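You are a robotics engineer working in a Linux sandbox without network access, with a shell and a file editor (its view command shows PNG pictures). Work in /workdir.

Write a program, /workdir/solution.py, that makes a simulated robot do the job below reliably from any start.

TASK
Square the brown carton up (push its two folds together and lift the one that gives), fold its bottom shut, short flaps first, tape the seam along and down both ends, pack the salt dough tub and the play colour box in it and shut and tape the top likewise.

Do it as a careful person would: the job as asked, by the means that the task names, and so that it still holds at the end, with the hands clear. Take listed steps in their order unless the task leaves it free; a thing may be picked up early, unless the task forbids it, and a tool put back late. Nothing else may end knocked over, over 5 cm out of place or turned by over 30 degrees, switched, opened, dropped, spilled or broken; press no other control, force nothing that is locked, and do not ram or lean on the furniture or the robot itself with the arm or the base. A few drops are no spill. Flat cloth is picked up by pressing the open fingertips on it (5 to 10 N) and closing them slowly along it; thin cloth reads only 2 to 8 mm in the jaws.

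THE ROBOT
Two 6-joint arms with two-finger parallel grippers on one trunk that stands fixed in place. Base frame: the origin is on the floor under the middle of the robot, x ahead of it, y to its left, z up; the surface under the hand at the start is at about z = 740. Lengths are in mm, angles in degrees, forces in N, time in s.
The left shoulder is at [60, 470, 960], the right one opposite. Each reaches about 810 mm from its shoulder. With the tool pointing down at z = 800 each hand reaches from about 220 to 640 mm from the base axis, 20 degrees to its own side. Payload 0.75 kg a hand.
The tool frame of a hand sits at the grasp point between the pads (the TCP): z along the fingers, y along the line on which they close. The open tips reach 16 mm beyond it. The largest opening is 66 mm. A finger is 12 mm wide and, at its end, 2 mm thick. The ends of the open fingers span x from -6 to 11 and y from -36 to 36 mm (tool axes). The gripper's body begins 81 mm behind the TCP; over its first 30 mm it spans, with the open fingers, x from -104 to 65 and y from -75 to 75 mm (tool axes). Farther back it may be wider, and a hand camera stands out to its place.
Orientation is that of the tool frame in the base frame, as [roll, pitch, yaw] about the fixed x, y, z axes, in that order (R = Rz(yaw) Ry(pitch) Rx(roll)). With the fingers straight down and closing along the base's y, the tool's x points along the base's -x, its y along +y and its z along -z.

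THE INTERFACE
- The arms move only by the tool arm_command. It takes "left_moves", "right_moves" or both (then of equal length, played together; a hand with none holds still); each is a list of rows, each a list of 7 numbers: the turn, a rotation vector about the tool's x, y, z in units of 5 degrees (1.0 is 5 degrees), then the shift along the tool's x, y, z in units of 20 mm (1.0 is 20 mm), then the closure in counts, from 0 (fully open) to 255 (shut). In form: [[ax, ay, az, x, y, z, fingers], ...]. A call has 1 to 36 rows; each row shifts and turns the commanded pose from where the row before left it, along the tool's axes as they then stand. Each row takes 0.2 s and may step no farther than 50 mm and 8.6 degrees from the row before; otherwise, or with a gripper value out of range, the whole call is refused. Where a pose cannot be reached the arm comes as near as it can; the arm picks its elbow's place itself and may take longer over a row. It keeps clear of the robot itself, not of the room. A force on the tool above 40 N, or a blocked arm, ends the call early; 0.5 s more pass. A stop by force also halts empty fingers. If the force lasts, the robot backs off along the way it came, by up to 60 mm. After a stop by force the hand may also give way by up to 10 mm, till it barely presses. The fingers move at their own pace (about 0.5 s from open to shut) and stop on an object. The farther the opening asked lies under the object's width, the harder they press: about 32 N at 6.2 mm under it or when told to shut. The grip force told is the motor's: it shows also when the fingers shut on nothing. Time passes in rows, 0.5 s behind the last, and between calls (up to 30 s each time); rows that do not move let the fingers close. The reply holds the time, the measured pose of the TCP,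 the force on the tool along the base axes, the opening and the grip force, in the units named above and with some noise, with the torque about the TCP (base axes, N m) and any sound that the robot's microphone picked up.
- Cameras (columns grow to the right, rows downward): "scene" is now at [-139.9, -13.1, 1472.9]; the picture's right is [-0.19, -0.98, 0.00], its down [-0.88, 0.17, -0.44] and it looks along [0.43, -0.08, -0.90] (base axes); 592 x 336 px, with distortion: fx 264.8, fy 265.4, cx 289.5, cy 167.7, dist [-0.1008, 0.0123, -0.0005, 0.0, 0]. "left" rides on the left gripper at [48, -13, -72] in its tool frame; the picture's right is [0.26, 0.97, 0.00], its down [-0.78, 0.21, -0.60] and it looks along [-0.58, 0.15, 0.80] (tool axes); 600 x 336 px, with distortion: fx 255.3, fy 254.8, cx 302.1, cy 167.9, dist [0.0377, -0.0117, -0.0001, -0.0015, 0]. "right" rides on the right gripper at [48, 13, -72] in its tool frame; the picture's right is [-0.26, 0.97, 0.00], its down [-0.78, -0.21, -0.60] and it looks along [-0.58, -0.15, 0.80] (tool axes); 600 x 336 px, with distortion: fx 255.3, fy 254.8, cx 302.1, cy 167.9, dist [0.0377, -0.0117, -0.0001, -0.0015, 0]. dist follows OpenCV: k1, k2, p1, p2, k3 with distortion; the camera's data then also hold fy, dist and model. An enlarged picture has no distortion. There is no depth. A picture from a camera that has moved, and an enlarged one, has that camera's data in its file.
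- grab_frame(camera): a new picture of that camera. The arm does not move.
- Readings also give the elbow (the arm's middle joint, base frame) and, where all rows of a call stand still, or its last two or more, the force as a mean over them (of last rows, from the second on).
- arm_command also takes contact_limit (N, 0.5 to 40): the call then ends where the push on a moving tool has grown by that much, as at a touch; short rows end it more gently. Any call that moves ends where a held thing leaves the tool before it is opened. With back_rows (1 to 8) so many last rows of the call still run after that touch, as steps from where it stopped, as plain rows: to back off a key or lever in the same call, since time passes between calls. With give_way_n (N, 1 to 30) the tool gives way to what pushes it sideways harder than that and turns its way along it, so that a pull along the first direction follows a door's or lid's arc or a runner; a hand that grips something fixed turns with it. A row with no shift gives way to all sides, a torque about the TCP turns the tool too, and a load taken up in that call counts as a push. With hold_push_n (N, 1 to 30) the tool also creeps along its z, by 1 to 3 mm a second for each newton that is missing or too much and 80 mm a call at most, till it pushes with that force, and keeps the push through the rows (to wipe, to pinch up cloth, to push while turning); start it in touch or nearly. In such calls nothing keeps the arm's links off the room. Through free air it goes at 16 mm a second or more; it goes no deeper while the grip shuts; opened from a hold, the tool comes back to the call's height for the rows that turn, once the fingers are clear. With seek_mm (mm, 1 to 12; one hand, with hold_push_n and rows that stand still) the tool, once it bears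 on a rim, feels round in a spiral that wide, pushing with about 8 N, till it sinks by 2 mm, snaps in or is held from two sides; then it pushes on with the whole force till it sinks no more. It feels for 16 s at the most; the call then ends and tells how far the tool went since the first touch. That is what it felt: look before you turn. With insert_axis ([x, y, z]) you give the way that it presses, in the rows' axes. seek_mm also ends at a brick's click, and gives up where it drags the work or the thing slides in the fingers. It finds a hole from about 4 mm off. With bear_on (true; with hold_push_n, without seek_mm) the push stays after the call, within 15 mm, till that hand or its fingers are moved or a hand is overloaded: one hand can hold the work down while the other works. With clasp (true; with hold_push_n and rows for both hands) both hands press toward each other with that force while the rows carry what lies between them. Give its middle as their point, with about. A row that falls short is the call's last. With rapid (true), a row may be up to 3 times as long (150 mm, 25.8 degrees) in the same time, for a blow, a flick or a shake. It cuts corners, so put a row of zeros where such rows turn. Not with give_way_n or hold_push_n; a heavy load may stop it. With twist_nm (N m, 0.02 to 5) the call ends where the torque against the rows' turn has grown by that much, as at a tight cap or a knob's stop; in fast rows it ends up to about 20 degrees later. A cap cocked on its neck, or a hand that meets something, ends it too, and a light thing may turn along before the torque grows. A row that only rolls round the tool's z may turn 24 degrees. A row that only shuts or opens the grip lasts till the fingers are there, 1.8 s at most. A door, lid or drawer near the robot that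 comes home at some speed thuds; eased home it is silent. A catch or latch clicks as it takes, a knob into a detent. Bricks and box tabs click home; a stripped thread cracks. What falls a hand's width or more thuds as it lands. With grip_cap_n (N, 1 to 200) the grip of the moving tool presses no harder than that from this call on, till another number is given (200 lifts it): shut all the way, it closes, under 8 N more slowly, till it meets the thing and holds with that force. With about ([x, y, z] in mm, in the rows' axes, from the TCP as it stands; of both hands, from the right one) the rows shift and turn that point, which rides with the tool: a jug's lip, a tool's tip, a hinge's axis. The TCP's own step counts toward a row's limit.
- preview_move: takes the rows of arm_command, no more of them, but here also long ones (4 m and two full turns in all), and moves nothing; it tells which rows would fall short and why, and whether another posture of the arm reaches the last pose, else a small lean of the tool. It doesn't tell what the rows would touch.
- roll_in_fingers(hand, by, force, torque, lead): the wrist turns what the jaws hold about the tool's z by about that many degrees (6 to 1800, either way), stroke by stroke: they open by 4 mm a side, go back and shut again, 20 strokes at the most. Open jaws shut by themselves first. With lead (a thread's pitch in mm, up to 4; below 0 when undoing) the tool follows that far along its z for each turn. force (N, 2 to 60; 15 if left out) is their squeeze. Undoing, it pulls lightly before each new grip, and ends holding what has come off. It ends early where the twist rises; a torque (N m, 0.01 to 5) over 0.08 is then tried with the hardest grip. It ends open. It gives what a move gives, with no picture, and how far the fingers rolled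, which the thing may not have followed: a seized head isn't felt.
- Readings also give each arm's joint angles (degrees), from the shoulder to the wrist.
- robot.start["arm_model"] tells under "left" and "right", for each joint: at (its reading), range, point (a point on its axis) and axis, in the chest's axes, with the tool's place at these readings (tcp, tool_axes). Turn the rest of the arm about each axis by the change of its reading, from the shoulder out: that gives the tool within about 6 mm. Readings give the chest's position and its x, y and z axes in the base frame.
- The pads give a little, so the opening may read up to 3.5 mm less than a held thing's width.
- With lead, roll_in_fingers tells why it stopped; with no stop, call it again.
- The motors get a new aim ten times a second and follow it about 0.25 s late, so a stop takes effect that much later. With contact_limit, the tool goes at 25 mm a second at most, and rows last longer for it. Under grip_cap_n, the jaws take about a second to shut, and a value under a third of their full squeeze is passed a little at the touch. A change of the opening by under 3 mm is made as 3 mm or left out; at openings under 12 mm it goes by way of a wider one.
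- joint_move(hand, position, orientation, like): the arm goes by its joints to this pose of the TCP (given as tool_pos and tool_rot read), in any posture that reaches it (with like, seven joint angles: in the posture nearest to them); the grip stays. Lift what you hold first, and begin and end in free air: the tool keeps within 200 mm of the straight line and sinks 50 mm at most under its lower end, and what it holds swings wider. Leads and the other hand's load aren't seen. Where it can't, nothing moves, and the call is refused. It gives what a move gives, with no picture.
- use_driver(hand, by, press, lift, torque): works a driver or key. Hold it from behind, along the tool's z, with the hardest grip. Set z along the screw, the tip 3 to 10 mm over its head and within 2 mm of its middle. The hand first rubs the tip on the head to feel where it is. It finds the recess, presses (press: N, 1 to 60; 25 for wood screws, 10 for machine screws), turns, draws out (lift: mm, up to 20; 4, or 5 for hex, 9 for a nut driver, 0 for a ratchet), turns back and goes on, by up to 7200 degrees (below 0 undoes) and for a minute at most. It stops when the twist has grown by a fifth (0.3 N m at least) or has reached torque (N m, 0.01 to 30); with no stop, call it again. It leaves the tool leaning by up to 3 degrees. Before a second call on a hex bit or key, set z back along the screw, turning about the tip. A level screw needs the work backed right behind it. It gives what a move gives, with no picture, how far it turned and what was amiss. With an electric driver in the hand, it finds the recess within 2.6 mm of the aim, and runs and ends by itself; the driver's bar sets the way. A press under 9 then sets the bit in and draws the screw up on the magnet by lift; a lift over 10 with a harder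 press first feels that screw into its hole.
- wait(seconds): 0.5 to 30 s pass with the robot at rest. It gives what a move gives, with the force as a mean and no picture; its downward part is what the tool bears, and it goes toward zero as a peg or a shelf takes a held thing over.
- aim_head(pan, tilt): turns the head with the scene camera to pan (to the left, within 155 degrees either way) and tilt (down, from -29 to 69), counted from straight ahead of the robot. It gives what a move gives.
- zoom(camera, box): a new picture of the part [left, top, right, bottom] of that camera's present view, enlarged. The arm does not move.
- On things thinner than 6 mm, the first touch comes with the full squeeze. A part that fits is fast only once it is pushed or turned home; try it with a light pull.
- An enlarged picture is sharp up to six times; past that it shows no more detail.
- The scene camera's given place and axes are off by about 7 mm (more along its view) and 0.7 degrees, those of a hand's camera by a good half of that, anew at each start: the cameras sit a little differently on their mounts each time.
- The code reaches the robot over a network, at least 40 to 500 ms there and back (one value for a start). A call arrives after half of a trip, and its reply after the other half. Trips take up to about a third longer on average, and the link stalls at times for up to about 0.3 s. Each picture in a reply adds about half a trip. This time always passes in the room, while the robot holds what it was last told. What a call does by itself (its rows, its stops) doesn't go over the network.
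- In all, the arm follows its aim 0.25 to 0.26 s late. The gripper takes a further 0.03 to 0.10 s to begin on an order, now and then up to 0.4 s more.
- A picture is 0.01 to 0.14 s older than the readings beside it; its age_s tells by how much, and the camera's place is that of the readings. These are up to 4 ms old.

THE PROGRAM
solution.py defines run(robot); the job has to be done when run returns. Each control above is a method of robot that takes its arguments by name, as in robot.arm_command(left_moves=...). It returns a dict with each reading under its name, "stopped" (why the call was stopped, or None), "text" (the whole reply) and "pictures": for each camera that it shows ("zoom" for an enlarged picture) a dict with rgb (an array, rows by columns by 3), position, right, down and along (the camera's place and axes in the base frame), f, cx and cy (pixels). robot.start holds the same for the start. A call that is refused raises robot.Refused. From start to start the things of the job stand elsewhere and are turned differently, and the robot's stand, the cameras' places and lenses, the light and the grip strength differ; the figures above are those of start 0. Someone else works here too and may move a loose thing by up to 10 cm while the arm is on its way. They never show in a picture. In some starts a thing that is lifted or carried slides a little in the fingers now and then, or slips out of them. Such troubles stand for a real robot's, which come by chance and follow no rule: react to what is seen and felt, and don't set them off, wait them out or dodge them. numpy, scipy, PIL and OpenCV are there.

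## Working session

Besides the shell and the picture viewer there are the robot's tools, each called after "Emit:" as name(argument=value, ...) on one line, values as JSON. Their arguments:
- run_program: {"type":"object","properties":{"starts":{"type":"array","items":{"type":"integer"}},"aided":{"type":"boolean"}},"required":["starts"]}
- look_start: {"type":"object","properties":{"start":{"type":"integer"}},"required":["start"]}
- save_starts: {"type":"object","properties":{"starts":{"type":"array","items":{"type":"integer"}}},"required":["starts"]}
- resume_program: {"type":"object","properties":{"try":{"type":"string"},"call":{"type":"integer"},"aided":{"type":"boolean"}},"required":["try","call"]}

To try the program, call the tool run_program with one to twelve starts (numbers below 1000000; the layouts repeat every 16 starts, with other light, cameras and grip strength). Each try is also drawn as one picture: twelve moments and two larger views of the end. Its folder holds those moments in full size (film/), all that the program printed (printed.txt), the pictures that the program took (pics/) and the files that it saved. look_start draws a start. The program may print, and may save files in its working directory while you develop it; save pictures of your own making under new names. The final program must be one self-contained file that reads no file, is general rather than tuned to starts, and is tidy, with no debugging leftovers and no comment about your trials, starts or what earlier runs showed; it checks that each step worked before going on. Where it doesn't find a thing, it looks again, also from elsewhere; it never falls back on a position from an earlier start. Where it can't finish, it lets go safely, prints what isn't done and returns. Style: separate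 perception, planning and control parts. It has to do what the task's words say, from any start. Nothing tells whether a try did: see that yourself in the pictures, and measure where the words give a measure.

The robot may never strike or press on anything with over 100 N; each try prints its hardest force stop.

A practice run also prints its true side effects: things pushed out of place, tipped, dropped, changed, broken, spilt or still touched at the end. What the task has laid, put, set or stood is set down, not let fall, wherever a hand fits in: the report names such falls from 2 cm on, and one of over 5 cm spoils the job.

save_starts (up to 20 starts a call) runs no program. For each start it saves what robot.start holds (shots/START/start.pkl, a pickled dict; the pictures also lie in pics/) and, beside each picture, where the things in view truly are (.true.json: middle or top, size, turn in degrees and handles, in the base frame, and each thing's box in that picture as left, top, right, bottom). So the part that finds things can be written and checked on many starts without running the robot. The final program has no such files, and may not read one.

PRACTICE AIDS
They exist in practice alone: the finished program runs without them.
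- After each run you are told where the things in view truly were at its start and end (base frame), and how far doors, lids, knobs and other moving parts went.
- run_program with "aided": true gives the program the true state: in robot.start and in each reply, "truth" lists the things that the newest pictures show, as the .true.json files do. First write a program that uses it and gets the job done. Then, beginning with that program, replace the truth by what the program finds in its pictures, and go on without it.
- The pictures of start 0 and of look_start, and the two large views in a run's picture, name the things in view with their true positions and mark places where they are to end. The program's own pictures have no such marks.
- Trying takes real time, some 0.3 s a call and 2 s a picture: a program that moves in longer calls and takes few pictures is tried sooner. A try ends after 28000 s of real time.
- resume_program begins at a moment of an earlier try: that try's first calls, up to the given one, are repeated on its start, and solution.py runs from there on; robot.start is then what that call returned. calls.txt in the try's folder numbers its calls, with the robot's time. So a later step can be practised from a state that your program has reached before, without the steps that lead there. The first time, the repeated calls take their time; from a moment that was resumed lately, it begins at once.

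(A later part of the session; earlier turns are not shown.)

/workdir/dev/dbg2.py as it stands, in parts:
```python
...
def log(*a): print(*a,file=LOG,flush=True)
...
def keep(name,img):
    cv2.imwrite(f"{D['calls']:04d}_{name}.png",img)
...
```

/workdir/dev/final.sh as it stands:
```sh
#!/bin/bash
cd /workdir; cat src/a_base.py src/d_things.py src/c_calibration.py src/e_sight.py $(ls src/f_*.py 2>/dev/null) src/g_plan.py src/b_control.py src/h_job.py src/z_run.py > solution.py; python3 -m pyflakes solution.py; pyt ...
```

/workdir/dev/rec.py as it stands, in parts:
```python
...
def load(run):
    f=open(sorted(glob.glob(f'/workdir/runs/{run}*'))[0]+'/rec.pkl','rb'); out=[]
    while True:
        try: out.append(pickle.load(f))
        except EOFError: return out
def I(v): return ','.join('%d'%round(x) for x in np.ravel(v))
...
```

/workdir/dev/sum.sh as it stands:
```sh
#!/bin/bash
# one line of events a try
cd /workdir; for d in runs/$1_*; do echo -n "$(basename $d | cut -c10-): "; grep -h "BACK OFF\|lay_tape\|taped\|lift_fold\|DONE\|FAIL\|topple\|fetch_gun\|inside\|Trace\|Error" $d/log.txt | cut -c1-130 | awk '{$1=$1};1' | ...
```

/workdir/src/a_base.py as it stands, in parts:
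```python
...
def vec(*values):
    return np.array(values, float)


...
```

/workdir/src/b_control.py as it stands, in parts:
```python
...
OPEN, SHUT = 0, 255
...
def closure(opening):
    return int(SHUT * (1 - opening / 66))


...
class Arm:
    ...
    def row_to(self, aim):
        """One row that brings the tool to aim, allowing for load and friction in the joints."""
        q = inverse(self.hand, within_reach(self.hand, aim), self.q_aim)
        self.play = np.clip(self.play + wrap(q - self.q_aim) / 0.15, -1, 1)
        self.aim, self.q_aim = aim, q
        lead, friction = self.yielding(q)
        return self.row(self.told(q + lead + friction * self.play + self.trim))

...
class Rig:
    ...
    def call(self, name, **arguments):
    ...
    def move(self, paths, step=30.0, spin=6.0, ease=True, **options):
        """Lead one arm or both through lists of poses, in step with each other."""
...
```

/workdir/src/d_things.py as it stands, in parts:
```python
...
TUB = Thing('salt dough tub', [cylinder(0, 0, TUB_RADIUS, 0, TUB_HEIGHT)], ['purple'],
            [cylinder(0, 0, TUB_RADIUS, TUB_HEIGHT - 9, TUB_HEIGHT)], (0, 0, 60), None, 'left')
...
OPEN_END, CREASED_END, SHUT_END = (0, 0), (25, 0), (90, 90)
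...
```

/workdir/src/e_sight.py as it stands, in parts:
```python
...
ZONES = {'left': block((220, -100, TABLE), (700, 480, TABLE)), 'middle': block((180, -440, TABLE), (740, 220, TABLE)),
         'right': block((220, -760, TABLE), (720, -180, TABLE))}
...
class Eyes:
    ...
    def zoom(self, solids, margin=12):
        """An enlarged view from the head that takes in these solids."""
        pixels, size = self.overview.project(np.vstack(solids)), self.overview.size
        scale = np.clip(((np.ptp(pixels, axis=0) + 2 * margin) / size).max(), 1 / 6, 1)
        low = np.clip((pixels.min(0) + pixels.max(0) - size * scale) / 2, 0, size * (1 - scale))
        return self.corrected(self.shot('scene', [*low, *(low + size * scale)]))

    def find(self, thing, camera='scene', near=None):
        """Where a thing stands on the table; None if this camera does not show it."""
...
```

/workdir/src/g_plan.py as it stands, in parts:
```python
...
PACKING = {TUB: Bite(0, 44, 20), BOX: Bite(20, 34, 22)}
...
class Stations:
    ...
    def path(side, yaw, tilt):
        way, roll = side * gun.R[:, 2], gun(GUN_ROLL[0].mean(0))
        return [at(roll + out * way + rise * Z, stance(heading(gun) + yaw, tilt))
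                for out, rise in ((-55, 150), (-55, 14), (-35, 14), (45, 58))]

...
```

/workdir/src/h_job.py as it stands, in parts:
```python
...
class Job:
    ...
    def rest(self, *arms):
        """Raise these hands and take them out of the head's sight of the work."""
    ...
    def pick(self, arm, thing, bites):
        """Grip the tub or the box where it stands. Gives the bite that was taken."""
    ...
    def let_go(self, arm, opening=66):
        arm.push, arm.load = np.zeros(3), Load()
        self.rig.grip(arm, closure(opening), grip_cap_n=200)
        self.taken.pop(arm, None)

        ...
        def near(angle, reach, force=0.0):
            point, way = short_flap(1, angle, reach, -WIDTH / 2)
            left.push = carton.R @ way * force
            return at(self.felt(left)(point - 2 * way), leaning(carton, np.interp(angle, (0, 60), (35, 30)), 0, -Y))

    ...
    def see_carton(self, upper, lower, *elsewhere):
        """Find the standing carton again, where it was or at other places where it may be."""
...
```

```bash
cd /workdir && cat src/d_things.py; sed -n '/^def best_fit/,/^def /p' src/e_sight.py; sed -n '/    def fit(/,/    def tube/p' src/e_sight.py; sed -n '/    def inside/,/    def gun_hold/p' src/e_sight.py
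```

```text
# ======================================================================== the things' shapes

TABLE = 740.0
LENGTH, WIDTH, HEIGHT, FLAP, BOARD = 200.0, 140.0, 96.0, 70.0, 3.5
FLAT = 2.0  # the angle of the side walls when the carton lies flat
LONG_CREASE, SHORT_CREASE = 380.0, 260.0  # the moments that fold the flaps, in N mm
TUB_RADIUS, TUB_HEIGHT, BOX_SIZE = 28.0, 63.0, vec(95, 45, 50)


def block(low, high):
    return np.array([[x, y, z] for x in (low[0], high[0]) for y in (low[1], high[1]) for z in (low[2], high[2])], float)


def cylinder(x, y, radius, low, high):
    return np.array([[x + radius * cosd(a), y + radius * sind(a), z] for a in range(0, 360, 15) for z in (low, high)])


def placed(pose, solids):
    return [solid @ pose.R.T + pose.p for solid in solids]


def upright(x, y, yaw=0.0, z=TABLE):
    return Pose((x, y, z), about_z(yaw))


def heading(pose):
    return np.degrees(np.arctan2(pose.R[1, 0], pose.R[0, 0]))


def close_to(one, other, distance, angle):
    return np.linalg.norm((one.p - other.p)[:2]) < distance and abs(wrap(heading(one) - heading(other))) < angle


class Thing:
    """A thing that lies on the table: its body, and the coloured parts that it is known by."""

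    def __init__(self, name, body, colours, marks, anchor, symmetry, zone, printed=False):
        self.name, self.body, self.colours, self.marks = name, body, colours, marks or body
        self.anchor, self.symmetry, self.zone, self.printed = vec(*anchor), symmetry, zone, printed


TUB = Thing('salt dough tub', [cylinder(0, 0, TUB_RADIUS, 0, TUB_HEIGHT)], ['purple'],
            [cylinder(0, 0, TUB_RADIUS, TUB_HEIGHT - 9, TUB_HEIGHT)], (0, 0, 60), None, 'left')
BOX = Thing('play colour box', [block(BOX_SIZE * (-0.5, -0.5, 0), BOX_SIZE * (0.5, 0.5, 1))], ['yellow'],
            None, (0, 0, 28), 180, 'left', printed=True)
FLAT_CARTON = Thing('brown carton', [block((-118, -240, 3), (118, 100, 9))], ['card'], None, (0, -70, 6), 180, 'middle')

# The tape gun, about its middle: x from the handle to the roller, z away from the side plate that it lies on.
GUN_MIDDLE, GUN_WEIGHT, RED = 29.0, 4.5, ['red', 'glossy red']
ROLLER, ROLLER_RADIUS = vec(141.5, -50.5, 0), 12.0
GUN_HANDLE, GUN_TOE, GUN_CENTRE = vec(-50, -18, -5), vec(150, -18, -29), vec(15, -5, -3)
GUN_RED = [block((-154, -28, -16), (-31, -8, 16)), cylinder(35, 10, 35.5, 25, 28)]
GUN_ROLL = [cylinder(35, 10, 52, -24, 26)]
GUN_TAPE = [np.vstack([cylinder(*ROLLER[:2], ROLLER_RADIUS, -24, 24), [(80, 35, -24), (80, 35, 24)]])]
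GUN_NOSE = [block((80, -63, -29), (154, -26, 25))]
GUN = Thing('tape gun', placed(Pose(GUN_MIDDLE * Z), GUN_RED + GUN_ROLL + GUN_NOSE), RED,
            placed(Pose(GUN_MIDDLE * Z), GUN_RED), (-93, -18, 33), 360, 'right')
FALLEN_GUN, GUN_TAIL = copy(GUN), vec(-115, -18, -5)
GUN_PLATE = [np.column_stack([[(-45, -35), (-45, 22), (60, 30), (154, -45), (141, -63)], np.full(5, -GUN_MIDDLE)])]
GUN_RESTS = [Pose(height * Z, about_y(-pitch) @ turn(roll * X)) for height, pitch, roll in (
    (GUN_MIDDLE, 0, 0), (GUN_MIDDLE, 0, 180), (46, 7, 90), (51, 18, -90), (62, 0, -90), (76, -25, -90), (86, -48, -90))]


def lying_tube(angle):
    """The carton on its front wall, its side walls raised by angle, in the flat carton's frame."""
    up, out = vec(0, -cosd(angle), sind(angle)), vec(0, sind(angle), cosd(angle)) * BOARD
    left, right = vec(0, LENGTH / 2, BOARD), vec(0, -LENGTH / 2, BOARD)
    section = [left - BOARD * Z, left + out, right - BOARD * Z, right - out]
    section += [point + WIDTH * up for point in (left + BOARD * Z, left + out, right + BOARD * Z, right - out)]
    return [np.array([point + x * X for point in section for x in (-HEIGHT / 2 - FLAP, HEIGHT / 2 + FLAP)])]


# An end of the carton is told by the angles of its short and its long flaps.
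OPEN_END, CREASED_END, SHUT_END = (0, 0), (25, 0), (90, 90)


def carton_parts(upper, lower, skew=0.0):
    """The standing carton's walls and flaps about its middle, x along its length; upper and lower are its ends."""
    parts = []
    for yaw in (0, 90, 180, 270):
        long = yaw % 180 > 0
        out, half, crease = (WIDTH / 2, LENGTH / 2, HEIGHT / 2 + 1) if long else (LENGTH / 2, WIDTH / 2, HEIGHT / 2 - 3)
        side = [block((out, -half - 1, -crease), (out + BOARD, half + 1, crease))]
        for end, angles in ((1, upper), (-1, lower)):
            flap = block((0, 3 - half, 0), (BOARD, half - 3, FLAP)) @ about_y(-angles[long]).T
            side.append((flap + (out, 0, crease)) * (1, 1, end))
        parts += [part @ about_z(yaw).T for part in side]
    return [part + np.outer(part[:, 1], X) * sind(skew) for part in parts]


# Heights over the carton's middle: of a shut end, and of the edges of open flaps.
LID, RIM = HEIGHT / 2 + 3, HEIGHT / 2 + 1 + FLAP
HALF_SIZE = vec(LENGTH / 2 + BOARD, WIDTH / 2 + BOARD, LID)
def best_fit(score, starts, steps, rounds=2):
    """The values near the best of the starts that score the highest."""
    values, steps = np.array(max(starts, key=score), float), np.asarray(steps, float)
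    for size in 0.4 ** np.arange(rounds):
        simplex = np.vstack([np.zeros(len(steps)), np.eye(len(steps))]) * size
        values = values + steps * minimize(
            lambda change: -score(values + steps * change), simplex[0], method='Nelder-Mead',
            options=dict(initial_simplex=simplex - size / 3, xatol=0.02, fatol=1e9, adaptive=len(steps) > 3)).x
    return values


def locate(thing, view, table, near=None):
    def fit(self, shape, starts, steps, colours=('card',), neutral=()):
        """The values of a shape that fit the head's view the best; None if the shape does not show."""
        view = self.zoom([solid for start in starts for solid in shape(*start)], 22)
        evidence = Evidence(view, self.tints['scene'], colours, neutral)
        evidence.discount(self.backdrop)
        values = best_fit(lambda values: evidence.score(shape(*values)), starts, steps, rounds=3)
        shown, against = evidence.share(shape(*values))
        return values if shown > 0.45 and against < 0.12 else None

    def tube(self, near):
    def inside(self, thing, carton):
        """Whether the tub or the box shows within the open carton."""
        mouth = placed(carton, [block((-LENGTH / 2, -WIDTH / 2, RIM), (LENGTH / 2, WIDTH / 2, RIM))])
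        return Evidence(self.zoom(mouth), self.tints['scene'], thing.colours).share(mouth)[0] > 0.012

    def gun_hold(self, tool, guess):
```

```bash
cd /workdir && sed -n '/^class Bite/,/^def sliding/p' src/g_plan.py | head -130; grep -n "experiment" -B3 -A12 dev/dbg2.py | head -70
```

```text
class Bite:
    """Where the fingertips take the tub or the box: how far ahead of its middle, how high, and at which tilt."""

    def __init__(self, ahead, height, tilt):
        self.ahead, self.height, self.tilt = ahead, height, tilt

    def grip(self, place, yaw):
        return at(place.p + about_z(yaw) @ vec(self.ahead, 0, self.height), stance(yaw, self.tilt))

    def viewpoint(self, place, yaw):
        """The pose from which the hand's camera sees the thing before the grip."""
        pose = Bite(self.ahead, self.height, min(self.tilt, 35)).grip(place, yaw)
        return pose + HOVER + 30 * pose.R[:, 0]


PARKING = {TUB: [Bite(0, 42, tilt) for tilt in (0, 20, -20, 35, 50)],
           BOX: [Bite(ahead, max(27, 0.56 * tilt), tilt)
                 for ahead in (0, -28, 28) for tilt in (0, 20, -20, 35, 50, 65)]}
PACKING = {TUB: Bite(0, 44, 20), BOX: Bite(20, 34, 22)}


def best_grip(room, hand, thing, place, bites):
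    """The ease, the bite and the yaw of the best grip of this hand on the tub or the box."""
    def merit(grip):
        ease, bite, yaw = grip
        twist = abs(inverse(hand, bite.grip(place, yaw))[5]) if ease > -20 else 180
        return ease - 0.2 * abs(bite.tilt) - 0.2 * abs(bite.ahead) - 0.03 * twist
    yaws = range(0, 360, 20) if thing is TUB else heading(place) + vec(0, 180)
    return max(((room.ease(hand, [bite.grip(place, yaw) + lift for lift in (0 * Z, HOVER)]), bite, yaw)
                for bite in bites for yaw in yaws), key=merit)


def stowing(carton, thing):
    """The left hand's pose that sets the tub or the box on the carton's floor; it leans the tub clear of the flaps."""
    along, across, yaw, lean = (58, -20, 18, 16) if thing is TUB else (-10, -12, 0, 0)
    place, bite = carton * upright(along, across, yaw, 2 * BOARD - LID), PACKING[thing]
    return bite.grip(place, heading(place) - 90).turned(place.R @ Y * -lean, place(-TUB_RADIUS, 0, 0))


def packing_ease(room, thing, place):
    """How comfortably the left hand takes the tub or the box from a place and stows it in the room's open carton."""
    pose = stowing(room.carton, thing)
    reach = min(joint_margin('left', pose + lift) for lift in (0 * Z, OVER_RIM))
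    return min(best_grip(room, 'left', thing, place, [PACKING[thing]])[0], 1.5 * (reach - 3))


class Stations:
    """Where the carton is squared up, where it is folded and taped, and where it is packed."""

    def __init__(self, room, gun):
        beside_gun = np.vstack(placed(gun, GUN.body))[:, 1].max() + 310
        y = np.clip(beside_gun, -80, 15)
        self.squaring = upright(min(400, room.map.back(y - 240, y + 100) - 135), y)
        self.taping = upright(min(max(350, room.edge + 88), room.map.back(-250, 0) - 172), -115, 135)
        self.packing = upright(min(self.taping.p[0] - 5, room.map.back(-70, 130) - 168), 30, 90)

    def spare(self, points):
        """How far points on the table lie from where the carton and the hands will work."""
        x, y = np.moveaxis(points[..., :2] - self.squaring.p[:2], -1, 0)
        squaring = [y - 185, np.maximum(y - 255, abs(x) - 30), np.maximum(y - 215, np.maximum(-x, x - 110))]
        return np.minimum.reduce([*squaring, points[..., 1] - self.packing.p[1] - 120])


def parking_margin(room, stations, thing, place):
    outline = footprint(placed(place, thing.body))
    return min(room.gap(outline).min() - 8, stations.spare(outline).min(), outline[:, 0].min() - room.edge - 4)


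def spots(room, stations, thing, place, midway=False):
    """Places to set a thing down, the best first: out of the way, or midway within both hands' reach."""
    grid = np.stack(np.meshgrid(np.arange(240, 560, 10.0), np.arange(-60, 370, 10.0)), -1).reshape(-1, 2)
    ranked = []
    for yaw in ([0] if thing is TUB else [0, 45, 90, 135]):
        outline = grid[:, None] + footprint(placed(upright(0, 0, yaw), thing.body))
        margin = np.minimum(room.gap(outline).min(1) - 8, outline[..., 0].min(1) - room.edge - 4)
        if midway:
            merit = np.minimum(margin, 15) - 0.15 * np.hypot(grid[:, 0] - 300, 2 * grid[:, 1])
        else:
            merit = (np.minimum(np.minimum(margin, stations.spare(outline).min(1)), 20)
                     - 0.02 * np.linalg.norm(grid - place.p[:2], axis=1) - 0.04 * abs(grid[:, 0] - 350))
        ranked += [(merit[i], *grid[i], yaw) for i in np.flatnonzero(margin > 0)]
    return [upright(*entry[1:]) for entry in sorted(ranked, reverse=True)[:60]]


def carrying_height(room, thing, start, end):
    """Just off the table where the way is free, else over all that stands on it."""
    way = np.linspace(start.p, end.p, 30)
    reach = np.linalg.norm(footprint(thing.body), axis=1).max()
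    return 18.0 if room.gap(way).min() > reach + 12 else CLUTTER_TOP - TABLE + 10


def sliding_route(room, start, goal):
89-    D['job']=job
90-    for t in robot.start.get('truth') or []: TRUTH[t['name']]=t
91-    try:
92:        if 'experiment' in globals(): experiment(job)
93-        else:
94-            for i,(name,step) in list(enumerate(job.steps()))[index:UNTIL]:
95-                step(); checkpoint(str(i+1),i+1)
96-        log('DONE',D['clock'])
97-    except Exception as e:
98-        log('CRASH',repr(e)[:300],[(f.name,f.lineno) for f in _tb.extract_tb(e.__traceback__) if f.filename.endswith('solution.py')][1:])
99-        try: keep('crash',job.eyes.view('scene').rgb[:,:,::-1]); carton('crash')
100-        except Exception: pass
```

```bash
cd /workdir && sed -n '/^class Evidence/,/^def best_fit/p;/^def locate/,/^def /p' src/e_sight.py; sed -n '/^class Eyes/,/    def fit(/p' src/e_sight.py | tail -42; grep -n "^def stance" -A6 src/*.py; sed -n 78,89p dev/dbg2.py | cut -c1-200
```

```text
class Evidence:
    """For each pixel of a view, how far it speaks for (1) or against (-1) a thing of some colours being there."""

    def __init__(self, view, table, colours, neutral=()):
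        seen = tints(view, table)
        distance = {name: np.hypot(seen[..., 0] - u, seen[..., 1] - v) for name, (u, v) in PALETTE.items()}
        nearest = lambda names: np.min([distance[name] for name in names], axis=0)
        own, other = nearest(colours), nearest([name for name in PALETTE if name not in colours])
        self.view, self.weights = view, np.clip(2 * (other - own) / (other + own), -1, 1)
        self.weights[(seen[..., 2] < -0.55) & (nearest(('grey', 'table')) < np.minimum(own, 0.25))] = 0
        if neutral:
            self.weights[nearest(neutral) <= np.minimum(own, other)] = 0

    def outline(self, solids, cover=()):
        """The weights round the solids' outline, and a mask of the outline, less what other solids cover."""
        corners = [self.view.project(solid) for solid in (*solids, *cover)]
        low = np.clip(np.floor(np.vstack(corners).min(0)), 0, self.view.size - 1).astype(int)
        high = np.clip(np.ceil(np.vstack(corners).max(0)), 0, self.view.size - 1).astype(int) + 1
        window = self.weights[low[1]:high[1], low[0]:high[0]]
        mask = np.zeros(window.shape, np.uint8)
        for i, points in enumerate(corners):
            hull = cv2.convexHull(np.clip((points - low) * 16, -1e5, 1e5).round().astype(np.int32))
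            cv2.fillConvexPoly(mask, hull, int(i < len(solids)), cv2.LINE_8, 4)
        return window, mask.view(bool)

    def score(self, solids, cover=()):
        window, mask = self.outline(solids, cover)
        return float(window[mask].sum())

    def share(self, solids, cover=()):
        """The shares of the solids' outline that speak for and against them."""
        window, mask = self.outline(solids, cover)
        inside = window[mask] if mask.any() else np.zeros(1)
        return float((inside > 0.2).mean()), float((inside < -0.2).mean())

    def fill_print(self, size, near=None):
        """Take no notice of specks of other colours, up to this size in mm."""
        point = self.view.at_height(self.view.size / 2, TABLE)[0] if near is None else near
        distance = (point - self.view.pose.p) @ self.view.pose.R[:, 2]
        width = 2 * int(size * self.view.focal[0] / np.clip(distance, 90, 1000) / 2) + 3
        self.weights = cv2.morphologyEx(self.weights, cv2.MORPH_CLOSE,
                                        cv2.getStructuringElement(cv2.MORPH_ELLIPSE, (width, width)))

    def overrule(self, solids, weight):
        window, mask = self.outline(solids)
        window[mask] = weight

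    def discount(self, backdrop):
        """Take no notice of the colour where an earlier view from the same place showed it already."""
        mapping = backdrop.view.matrix() @ backdrop.view.pose.R.T @ self.view.pose.R @ np.linalg.inv(self.view.matrix())
        before = cv2.warpPerspective(cv2.dilate(backdrop.weights, np.ones((3, 3))), mapping, self.weights.shape[::-1],
                                     flags=cv2.WARP_INVERSE_MAP | cv2.INTER_LINEAR, borderValue=-1)
        self.weights[(before > -0.2) & (self.weights > 0)] = 0

    def blobs(self, z, least_area):
        """Where the patches of the colour lie, if they are at height z and as large as that (in mm2)."""
        count, _, stats, centres = cv2.connectedComponentsWithStats((self.weights > 0.3).astype(np.uint8))
        places = self.view.at_height(centres[1:], z) if count > 1 else np.zeros((0, 3))
        pixel = np.linalg.norm(places - self.view.pose.p, axis=1) / self.view.focal[0]
        return places[stats[1:, cv2.CC_STAT_AREA] * pixel ** 2 > least_area]


def best_fit(score, starts, steps, rounds=2):
def locate(thing, view, table, near=None):
    """The likeliest place of a thing on the table in one view, and whether it truly shows there."""
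    evidence = Evidence(view, table, thing.colours)
    if thing.printed:
        evidence.fill_print(22, near and near(0, 0, BOX_SIZE[2]))
    count = 3 if thing.symmetry else 2
    marks = lambda values: placed(upright(*values), thing.marks)
    if near is None:
        starts = [(*(place - about_z(yaw) @ thing.anchor)[:2], yaw)[:count]
                  for place in evidence.blobs(TABLE + thing.anchor[2], 800) if 150 < place[0] < 750
                  for yaw in (np.arange(-0.5, 0.5, 1 / 24) * thing.symmetry if thing.symmetry else [0])]
    else:
        starts = [(*near.p[:2], heading(near))[:count]]
    if not starts:
        return None, False
    values = best_fit(lambda values: evidence.score(marks(values)), starts, [12, 12, 8][:count], rounds=3)
    shown, against = evidence.share(marks(values))
    return upright(*values), shown > 0.45 and against < 0.22


def held_gun(view, table, tool, hold):
    def corrected(self, shot):
        camera, view, q = shot
        view = copy(view)
        view.pose = self.calibration.camera(camera, view.pose, q)
        return view

    def calibrate(self, shots):
        """Learn the joints' zeros, the cameras' places and the colour of the light. False if too little was seen."""
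        sightings = self.calibration.fit(shots)
        for camera in ('scene', *HANDS):
            chosen = [i for i, shot in enumerate(shots) if shot[0] == camera]
            if sightings[chosen].sum() < 100:
                return False
            self.tints[camera] = table_tint([self.corrected(shots[i]) for i in chosen])
        self.overview = self.view('scene')
        return True

    def view(self, camera):
        return self.corrected(self.shot(camera))

    def zoom(self, solids, margin=12):
        """An enlarged view from the head that takes in these solids."""
        pixels, size = self.overview.project(np.vstack(solids)), self.overview.size
        scale = np.clip(((np.ptp(pixels, axis=0) + 2 * margin) / size).max(), 1 / 6, 1)
        low = np.clip((pixels.min(0) + pixels.max(0) - size * scale) / 2, 0, size * (1 - scale))
        return self.corrected(self.shot('scene', [*low, *(low + size * scale)]))

    def find(self, thing, camera='scene', near=None):
        """Where a thing stands on the table; None if this camera does not show it."""
        table = self.tints[camera]
        if camera != 'scene':
            place, shows = locate(thing, self.view(camera), table, near)
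            return place if shows else None
        for zone in [None] * (near is not None) + sorted(ZONES, key=lambda name: name != thing.zone):
            place = locate(thing, self.zoom([ZONES[zone]], 0), table)[0] if zone else near
            if place is not None:
                place, shows = locate(thing, self.zoom(placed(place, thing.body)), table, place)
                if shows:
                    return place
        return None

    def fit(self, shape, starts, steps, colours=('card',), neutral=()):
src/g_plan.py:21:def stance(yaw, tilt):
src/g_plan.py-22-    """Fingers down, closing across the direction yaw, their tips ahead of the wrist along it by tilt."""
src/g_plan.py-23-    return about_z(yaw) @ about_y(-tilt) @ DOWN
src/g_plan.py-24-
src/g_plan.py-25-
src/g_plan.py-26-def first_good(options, ease, enough):
src/g_plan.py-27-    """The first of the options whose ease is enough, else the easiest; and its ease."""
def checkpoint(name,index):
    D['job'].rig.call('wait',seconds=.5); D['job'].stamp=D['clock']
    open(f'ck_{name}.txt','w').write(f"{D['calls']} "+_b64.b64encode(_zl.compress(_pk.dumps((_pack(D['job'],set()),index,D['calls'],TRUTH)))).decode())
    log(f"== ck {name} call {D['calls']} t={D['clock']:.0f}")
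def run(robot):
    index=0
    if STATE:
        S=[_pk.loads(_zl.decompress(_b64.b64decode(s))) for s in STATE]
        p,index,D['calls'],T=min(S,key=lambda s:abs(s[0][3].get('stamp',(0,0))[1]-robot.start.get('clock',0))); TRUTH.update(T)
        job=_unpack(p,{}); job.rig.robot=robot; job.rig.reply=job.rig.readings=robot.start
    else: job=Job(robot)
    D['job']=job
```

```bash
cd /workdir
cat > dev/x_drop.py <<'EOF'
def tubstr():
    t=TRUTH['salt dough tub']; return f"{vec(*t['centre'])} tilt {t['tilt']} yaw {t['yaw']}"
def experiment(job):
    rig,arm=job.rig,job.left
    for k,(h,side,op) in enumerate(((150,0,66),(150,0,58),(120,(0,25,0),60),(150,(25,0,0),58),(150,(0,-25,0),57),(90,(-25,0,0),58))):
        job.see_carton(OPEN_END,SHUT_END); job.find(TUB); log('before',tubstr())
        job.pick(arm,TUB,[PACKING[TUB]])
        rig.move({arm:[arm.aim+15*Z,arm.aim+h*Z]},step=15)
        if side:
            s=vec(*side); rig.move({arm:arm.aim-s})
            rows=[arm.row_to(arm.aim+s)]; arm.closure=closure(op); rows+=[arm.row_to(arm.aim+s) for _ in range(2)]
            rig.call('arm_command',left_moves=rows)
        job.let_go(arm,op); rig.call('wait',seconds=2); arm.closure=OPEN; job.rest(arm)
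        v=job.eyes.zoom([ZONES['left']],0); log('after',k,tubstr())
        if TRUTH['salt dough tub']['tilt']>45:
            keep('lying',v.rgb[:,:,::-1]); break
EOF
X="dev/x_full.py dev/x_drop.py" dev/b.sh "150_start264" 9; grep -n "OVER_RIM\|^HOVER\|^ZONES" src/g_plan.py src/e_sight.py | head -4
```

```text
150_start264:359  
src/g_plan.py:7:HOVER, OVER_RIM = 85 * Z, (LID + RIM + 15) * Z
src/g_plan.py:129:    reach = min(joint_margin('left', pose + lift) for lift in (0 * Z, OVER_RIM))
src/e_sight.py:10:ZONES = {'left': block((220, -100, TABLE), (700, 480, TABLE)), 'middle': block((180, -440, TABLE), (740, 220, TABLE)),
```

Emit:
resume_program(try="150_start264", call=359, aided=true)

```text
start 264: the program ran to its end; ended at 672 s after 112 calls; force stops 0; side effects: parcel dough on the floor; parcel dough was dropped, not set down; picture: runs/151_start264/film.png
truly, at the start (base frame, mm): brown carton middle [483.0, -60.0, 742.0], turned -67.0 degrees; salt dough tub middle [392.0, 213.0, 771.0], turned 165.0 degrees; brown carton inside top [444.0, -77.0, 813.0], turned -67.0 degrees; play colour box middle [493.0, 262.0, 765.0], turned 35.0 degrees; noodle die middle [378.0, 350.0, 747.0], turned 90.0 degrees; brown carton left bottom flap middle [397.0, -63.0, 748.0], turned to 0.0 degrees (shut 90.0, open 0.0); pin cap middle [473.0, 350.0, 749.0], turned 90.0 degrees; brown carton front bottom flap middle [405.0, -93.0, 742.0], turned to 0.0 degrees (shut 90.0, open 0.0); press piston middle [578.0, 345.0, 777.0], turned 90.0 degrees; star die middle [388.0, 440.0, 747.0], turned 90.0 degrees; brown carton left wall middle [471.0, -33.0, 748.0], turned to 2.0 degrees (shut 90.0, open 0.0); lever knob middle [483.0, 440.0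, 757.0], turned 90.0 degrees; brown carton left top flap middle [545.0, -2.0, 748.0], turned to 0.0 degrees (shut 90.0, open 0.0); brown carton back bottom flap middle [459.0, -222.0, 751.0], turned to 0.0 degrees (shut 90.0, open 0.0); press barrel middle [588.0, 435.0, 775.0], turned 90.0 degrees; brown carton front top flap middle [560.0, -28.0, 742.0], turned to 0.0 degrees (shut 90.0, open 0.0)
truly, at the end (base frame, mm): brown carton middle [421.0, -90.0, 790.0], turned -87.0 degrees; play colour box middle [493.0, 262.0, 765.0], turned 35.0 degrees; brown carton right top flap middle [355.0, -198.0, 870.0], turned to 0.8 degrees (shut 90.0, open 0.0); noodle die middle [378.0, 350.0, 747.0], turned 90.0 degrees; star die middle [388.0, 440.0, 747.0], turned 90.0 degrees; brown carton right wall middle [355.0, -198.0, 790.0], turned to 88.0 degrees (shut 90.0, open 0.0); pin cap middle [473.0, 350.0, 749.0], turned 90.0 degrees; lever knob middle [483.0, 440.0, 757.0], turned 90.0 degrees; red tape gun middle [520.0, -430.0, 769.0], turned -5.0 degrees; brown carton back top flap middle [279.0, -102.0, 874.0], turned to 1.3 degrees (shut 90.0, open 0.0); press piston middle [578.0, 345.0, 777.0], turned 90.0 degrees; brown carton front top flap middle [421.0, -90.0, 874.0], turned to -0.2 degrees (shut 90.0, open 0.0); brown carton right bottom flap middle [352.0, -163.0, 746.0], turned to 89.8 degrees (shut 90.0, open 0.0); press barrel middle [588.0, 435.0, 775.0], turned 90.0 degrees; brown carton left top flap middle [344.0, 6.0, 870.0], turned to -1.0 degrees (shut 90.0, open 0.0); brown carton back wall middle [278.0, -102.0, 790.0], turned to 92.0 degrees (shut 90.0, open 0.0)
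truly, parts that move: brown carton left bottom flap turns from 90 (shut) to 0 (open) degrees: 0 at the start, -1.4 to 95.4 on the way, 89.8 at the end; brown carton front bottom flap turns from 90 (shut) to 0 (open) degrees: 0 at the start, -4.8 to 90.4 on the way, 90.2 at the end; brown carton left wall turns from 90 (shut) to 0 (open) degrees: 2 at the start, 2 to 135 on the way, 88 at the end; brown carton left top flap turns from 90 (shut) to 0 (open) degrees: 0 at the start, -1.2 to 0 on the way, -1 at the end; brown carton back bottom flap turns from 90 (shut) to 0 (open) degrees: 0 at the start, -6.3 to 90.4 on the way, 90.1 at the end; brown carton front top flap turns from 90 (shut) to 0 (open) degrees: 0 at the start, -1.4 to 5.3 on the way, -0.2 at the end; brown carton back wall turns from 90 (shut) to 0 (open) degrees: 178 at the start, 45 to 178 on the way, 92 at the end; brown carton back top flap turns from 90 (shut) to 0 (open) degrees: 0 at the start, -2.3 to 4.3 on the way, 1.3 at the end
```

```bash
cd /workdir && grep "before\|after\|DONE\|CRASH" runs/151_start264/log.txt | cut -c1-200; ls runs/151_start264 | head -30 | tr '\n' ' '; python3 - <<'EOF'
import sys; sys.path.insert(0,'/workdir/dev')
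from rec import *
last=None
for r in load('151_start264'):
    t=r['truth'].get('salt dough tub'); 
    k=t and (I(t['centre']),t['tilt'])
    if k!=last and r['n']>420: print(r['n'],r['name'],r['stack'][:1],k,r['heard'],'o%.0f'%r['arms']['left']['op'])
    last=k
EOF
```

```text
before [341. 256. 771.] tilt 0 yaw 125.0
after 0 [342. 257. 771.] tilt 0 yaw 125.0
before [342. 257. 771.] tilt 0 yaw 125.0
after 1 [332. 277. 771.] tilt 0 yaw 121.0
before [332. 277. 771.] tilt 0 yaw 121.0
after 2 [323. 278. 771.] tilt 0 yaw 119.0
before [323. 278. 771.] tilt 0 yaw 119.0
after 3 [307. 292. 771.] tilt 0 yaw 119.0
before [307. 292. 771.] tilt 0 yaw 119.0
after 4 [  8. 308.  31.] tilt 0 yaw 100.0
CRASH Failed('the salt dough tub is not to be seen') [('experiment', 2585), ('find', 1578)]
0360_carton.pkl 0360_carton.png 0361_tub.png 0363_tub.png 0373_carton.pkl 0373_carton.png 0374_tub.png 0376_tub.png 0386_carton.pkl 0386_carton.png 0387_tub.png 0389_tub.png 0401_carton.pkl 0401_carton.png 0402_tub.png 0404_tub.png 0417_carton.pkl 0417_carton.png 0418_tub.png 0420_tub.png 0433_carton.pkl 0433_carton.png 0434_tub.png 0436_tub.png 0443_tub.png 0451_tub.png 0459_tub.png 0467_tub.png 0471_crash.png calls.txt 424 arm_command ['pick:1611'] ('308,294,771', 0)  o53
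425 arm_command [] ('306,294,921', 0)  o53
426 arm_command [] ('305,319,920', 0)  o53
427 arm_command [] ('151,331,163', 148)  thud o57
428 arm_command ['let_go:1624'] ('8,308,31', 0)  thud o57
471 grab_frame [] None  o66
```

```bash
cd /workdir && dev/final.sh 2>&1 | tail -1; python3 dev/unused.py; awk 'length>120' solution.py; cp solution.py bak/solution_152.py; grep -n -i "truth\|open(\|pickle\|debug\|trial\|layout\|\brun [0-9]\|start [0-9]\|imwrite\|print(" solution.py; sed -n 1,32p solution.py; cat src/z_run.py; grep -n "#" solution.py | grep -v "# ====\|# ----" | cut -c1-150
```

```text
2362 solution.py
def run
def __call__
def __mul__
def __add__
def __sub__
undefined set()
no doc: []
502:    def fill_print(self, size, near=None):
544:        evidence.fill_print(22, near and near(0, 0, BOX_SIZE[2]))
834:def footprint(solids):
942:    outline = footprint(placed(place, thing.body))
951:        outline = grid[:, None] + footprint(placed(upright(0, 0, yaw), thing.body))
965:    reach = np.linalg.norm(footprint(thing.body), axis=1).max()
978:        gaps = room.gap(footprint(placed(pose, FLAT_CARTON.body)) + nudges[:, None, :2]).min(1)
1148:        space = min(room.gap(footprint(placed(fallen, GUN.body))).min() + 20, fallen.p[1] - home.p[1] + 70)
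2360:            print(f'Stopped: {trouble}. Not done: ' + '; '.join(name for name, _ in steps[done:]) + '.')
2362:    print('The carton is packed, and taped at the bottom and the top.')
"""Square up a flat carton, shut and tape its bottom, pack it, shut and tape its top.

The parts, in order: geometry and the models of the arms and the things; perception (cameras, outlines, Eyes);
planning (free space, stations, grips and routes); control (Arm, Rig); and the job's steps with their checks (Job).
Lengths are in mm, angles in degrees, forces in N.
"""
from copy import copy
from itertools import combinations, product

import cv2
import numpy as np
from scipy.optimize import least_squares, minimize
from scipy.sparse import coo_matrix
from scipy.sparse.csgraph import connected_components
from scipy.spatial.transform import Rotation

# ======================================================================== geometry

X, Y, Z = np.eye(3)
HANDS = ('left', 'right')
SIDE = {'left': 1, 'right': -1}


class Failed(Exception):
    """A step did not work and cannot be made good."""


class Stopped(Failed):
    """A move ended early: the hand met something, or lost what it held."""


def vec(*values):


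def run(robot):
    """Do the whole job; where a step fails for good, let go and tell what is left undone."""
    job = Job(robot)
    steps = job.steps()
    for done, (_, step) in enumerate(steps):
        try:
            step()
        except Exception as trouble:
            job.give_up()
            print(f'Stopped: {trouble}. Not done: ' + '; '.join(name for name, _ in steps[done:]) + '.')
            return
    print('The carton is packed, and taped at the bottom and the top.')
100:# Points of the tool: midway between the fingertips, and the open hand's outer and inner fingertip.
116:# How the soft joints give: their stiffness in N m a degree, their play by friction, and their sag by weight.
196:FLAT = 2.0  # the angle of the side walls when the carton lies flat
197:LONG_CREASE, SHORT_CREASE = 380.0, 260.0  # the moments that fold the flaps, in N mm
239:# The tape gun, about its middle: x from the handle to the roller, z away from the side plate that it lies on.
264:# An end of the carton is told by the angles of its short and its long flaps.
282:# Heights over the carton's middle: of a shut end, and of the edges of open flaps.
327:    # Likely sizes of the errors: for each arm six joints, its camera's shift and turn; then the head camera's.
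431:# Colours as tints against the table's.
435:# Parts of the table that fill one enlarged picture each.
800:# Joint angles of the right arm: out of the head's sight, and showing the table to the hand's camera from many sides.
1002:# The stages of pushing the folds together: the angle that the right fold is lifted to, and the force.
1086:# How far the gun hangs down from the fingers, where it is turned in the air, and where its roller meets an end wall.
1192:BARE, SHALLOW = 30.0, 80.0  # how far from the walls' middle they are free of tape; the hands' tilt near the table
1478:# The jaws' openings that tell that a thing is held.
```

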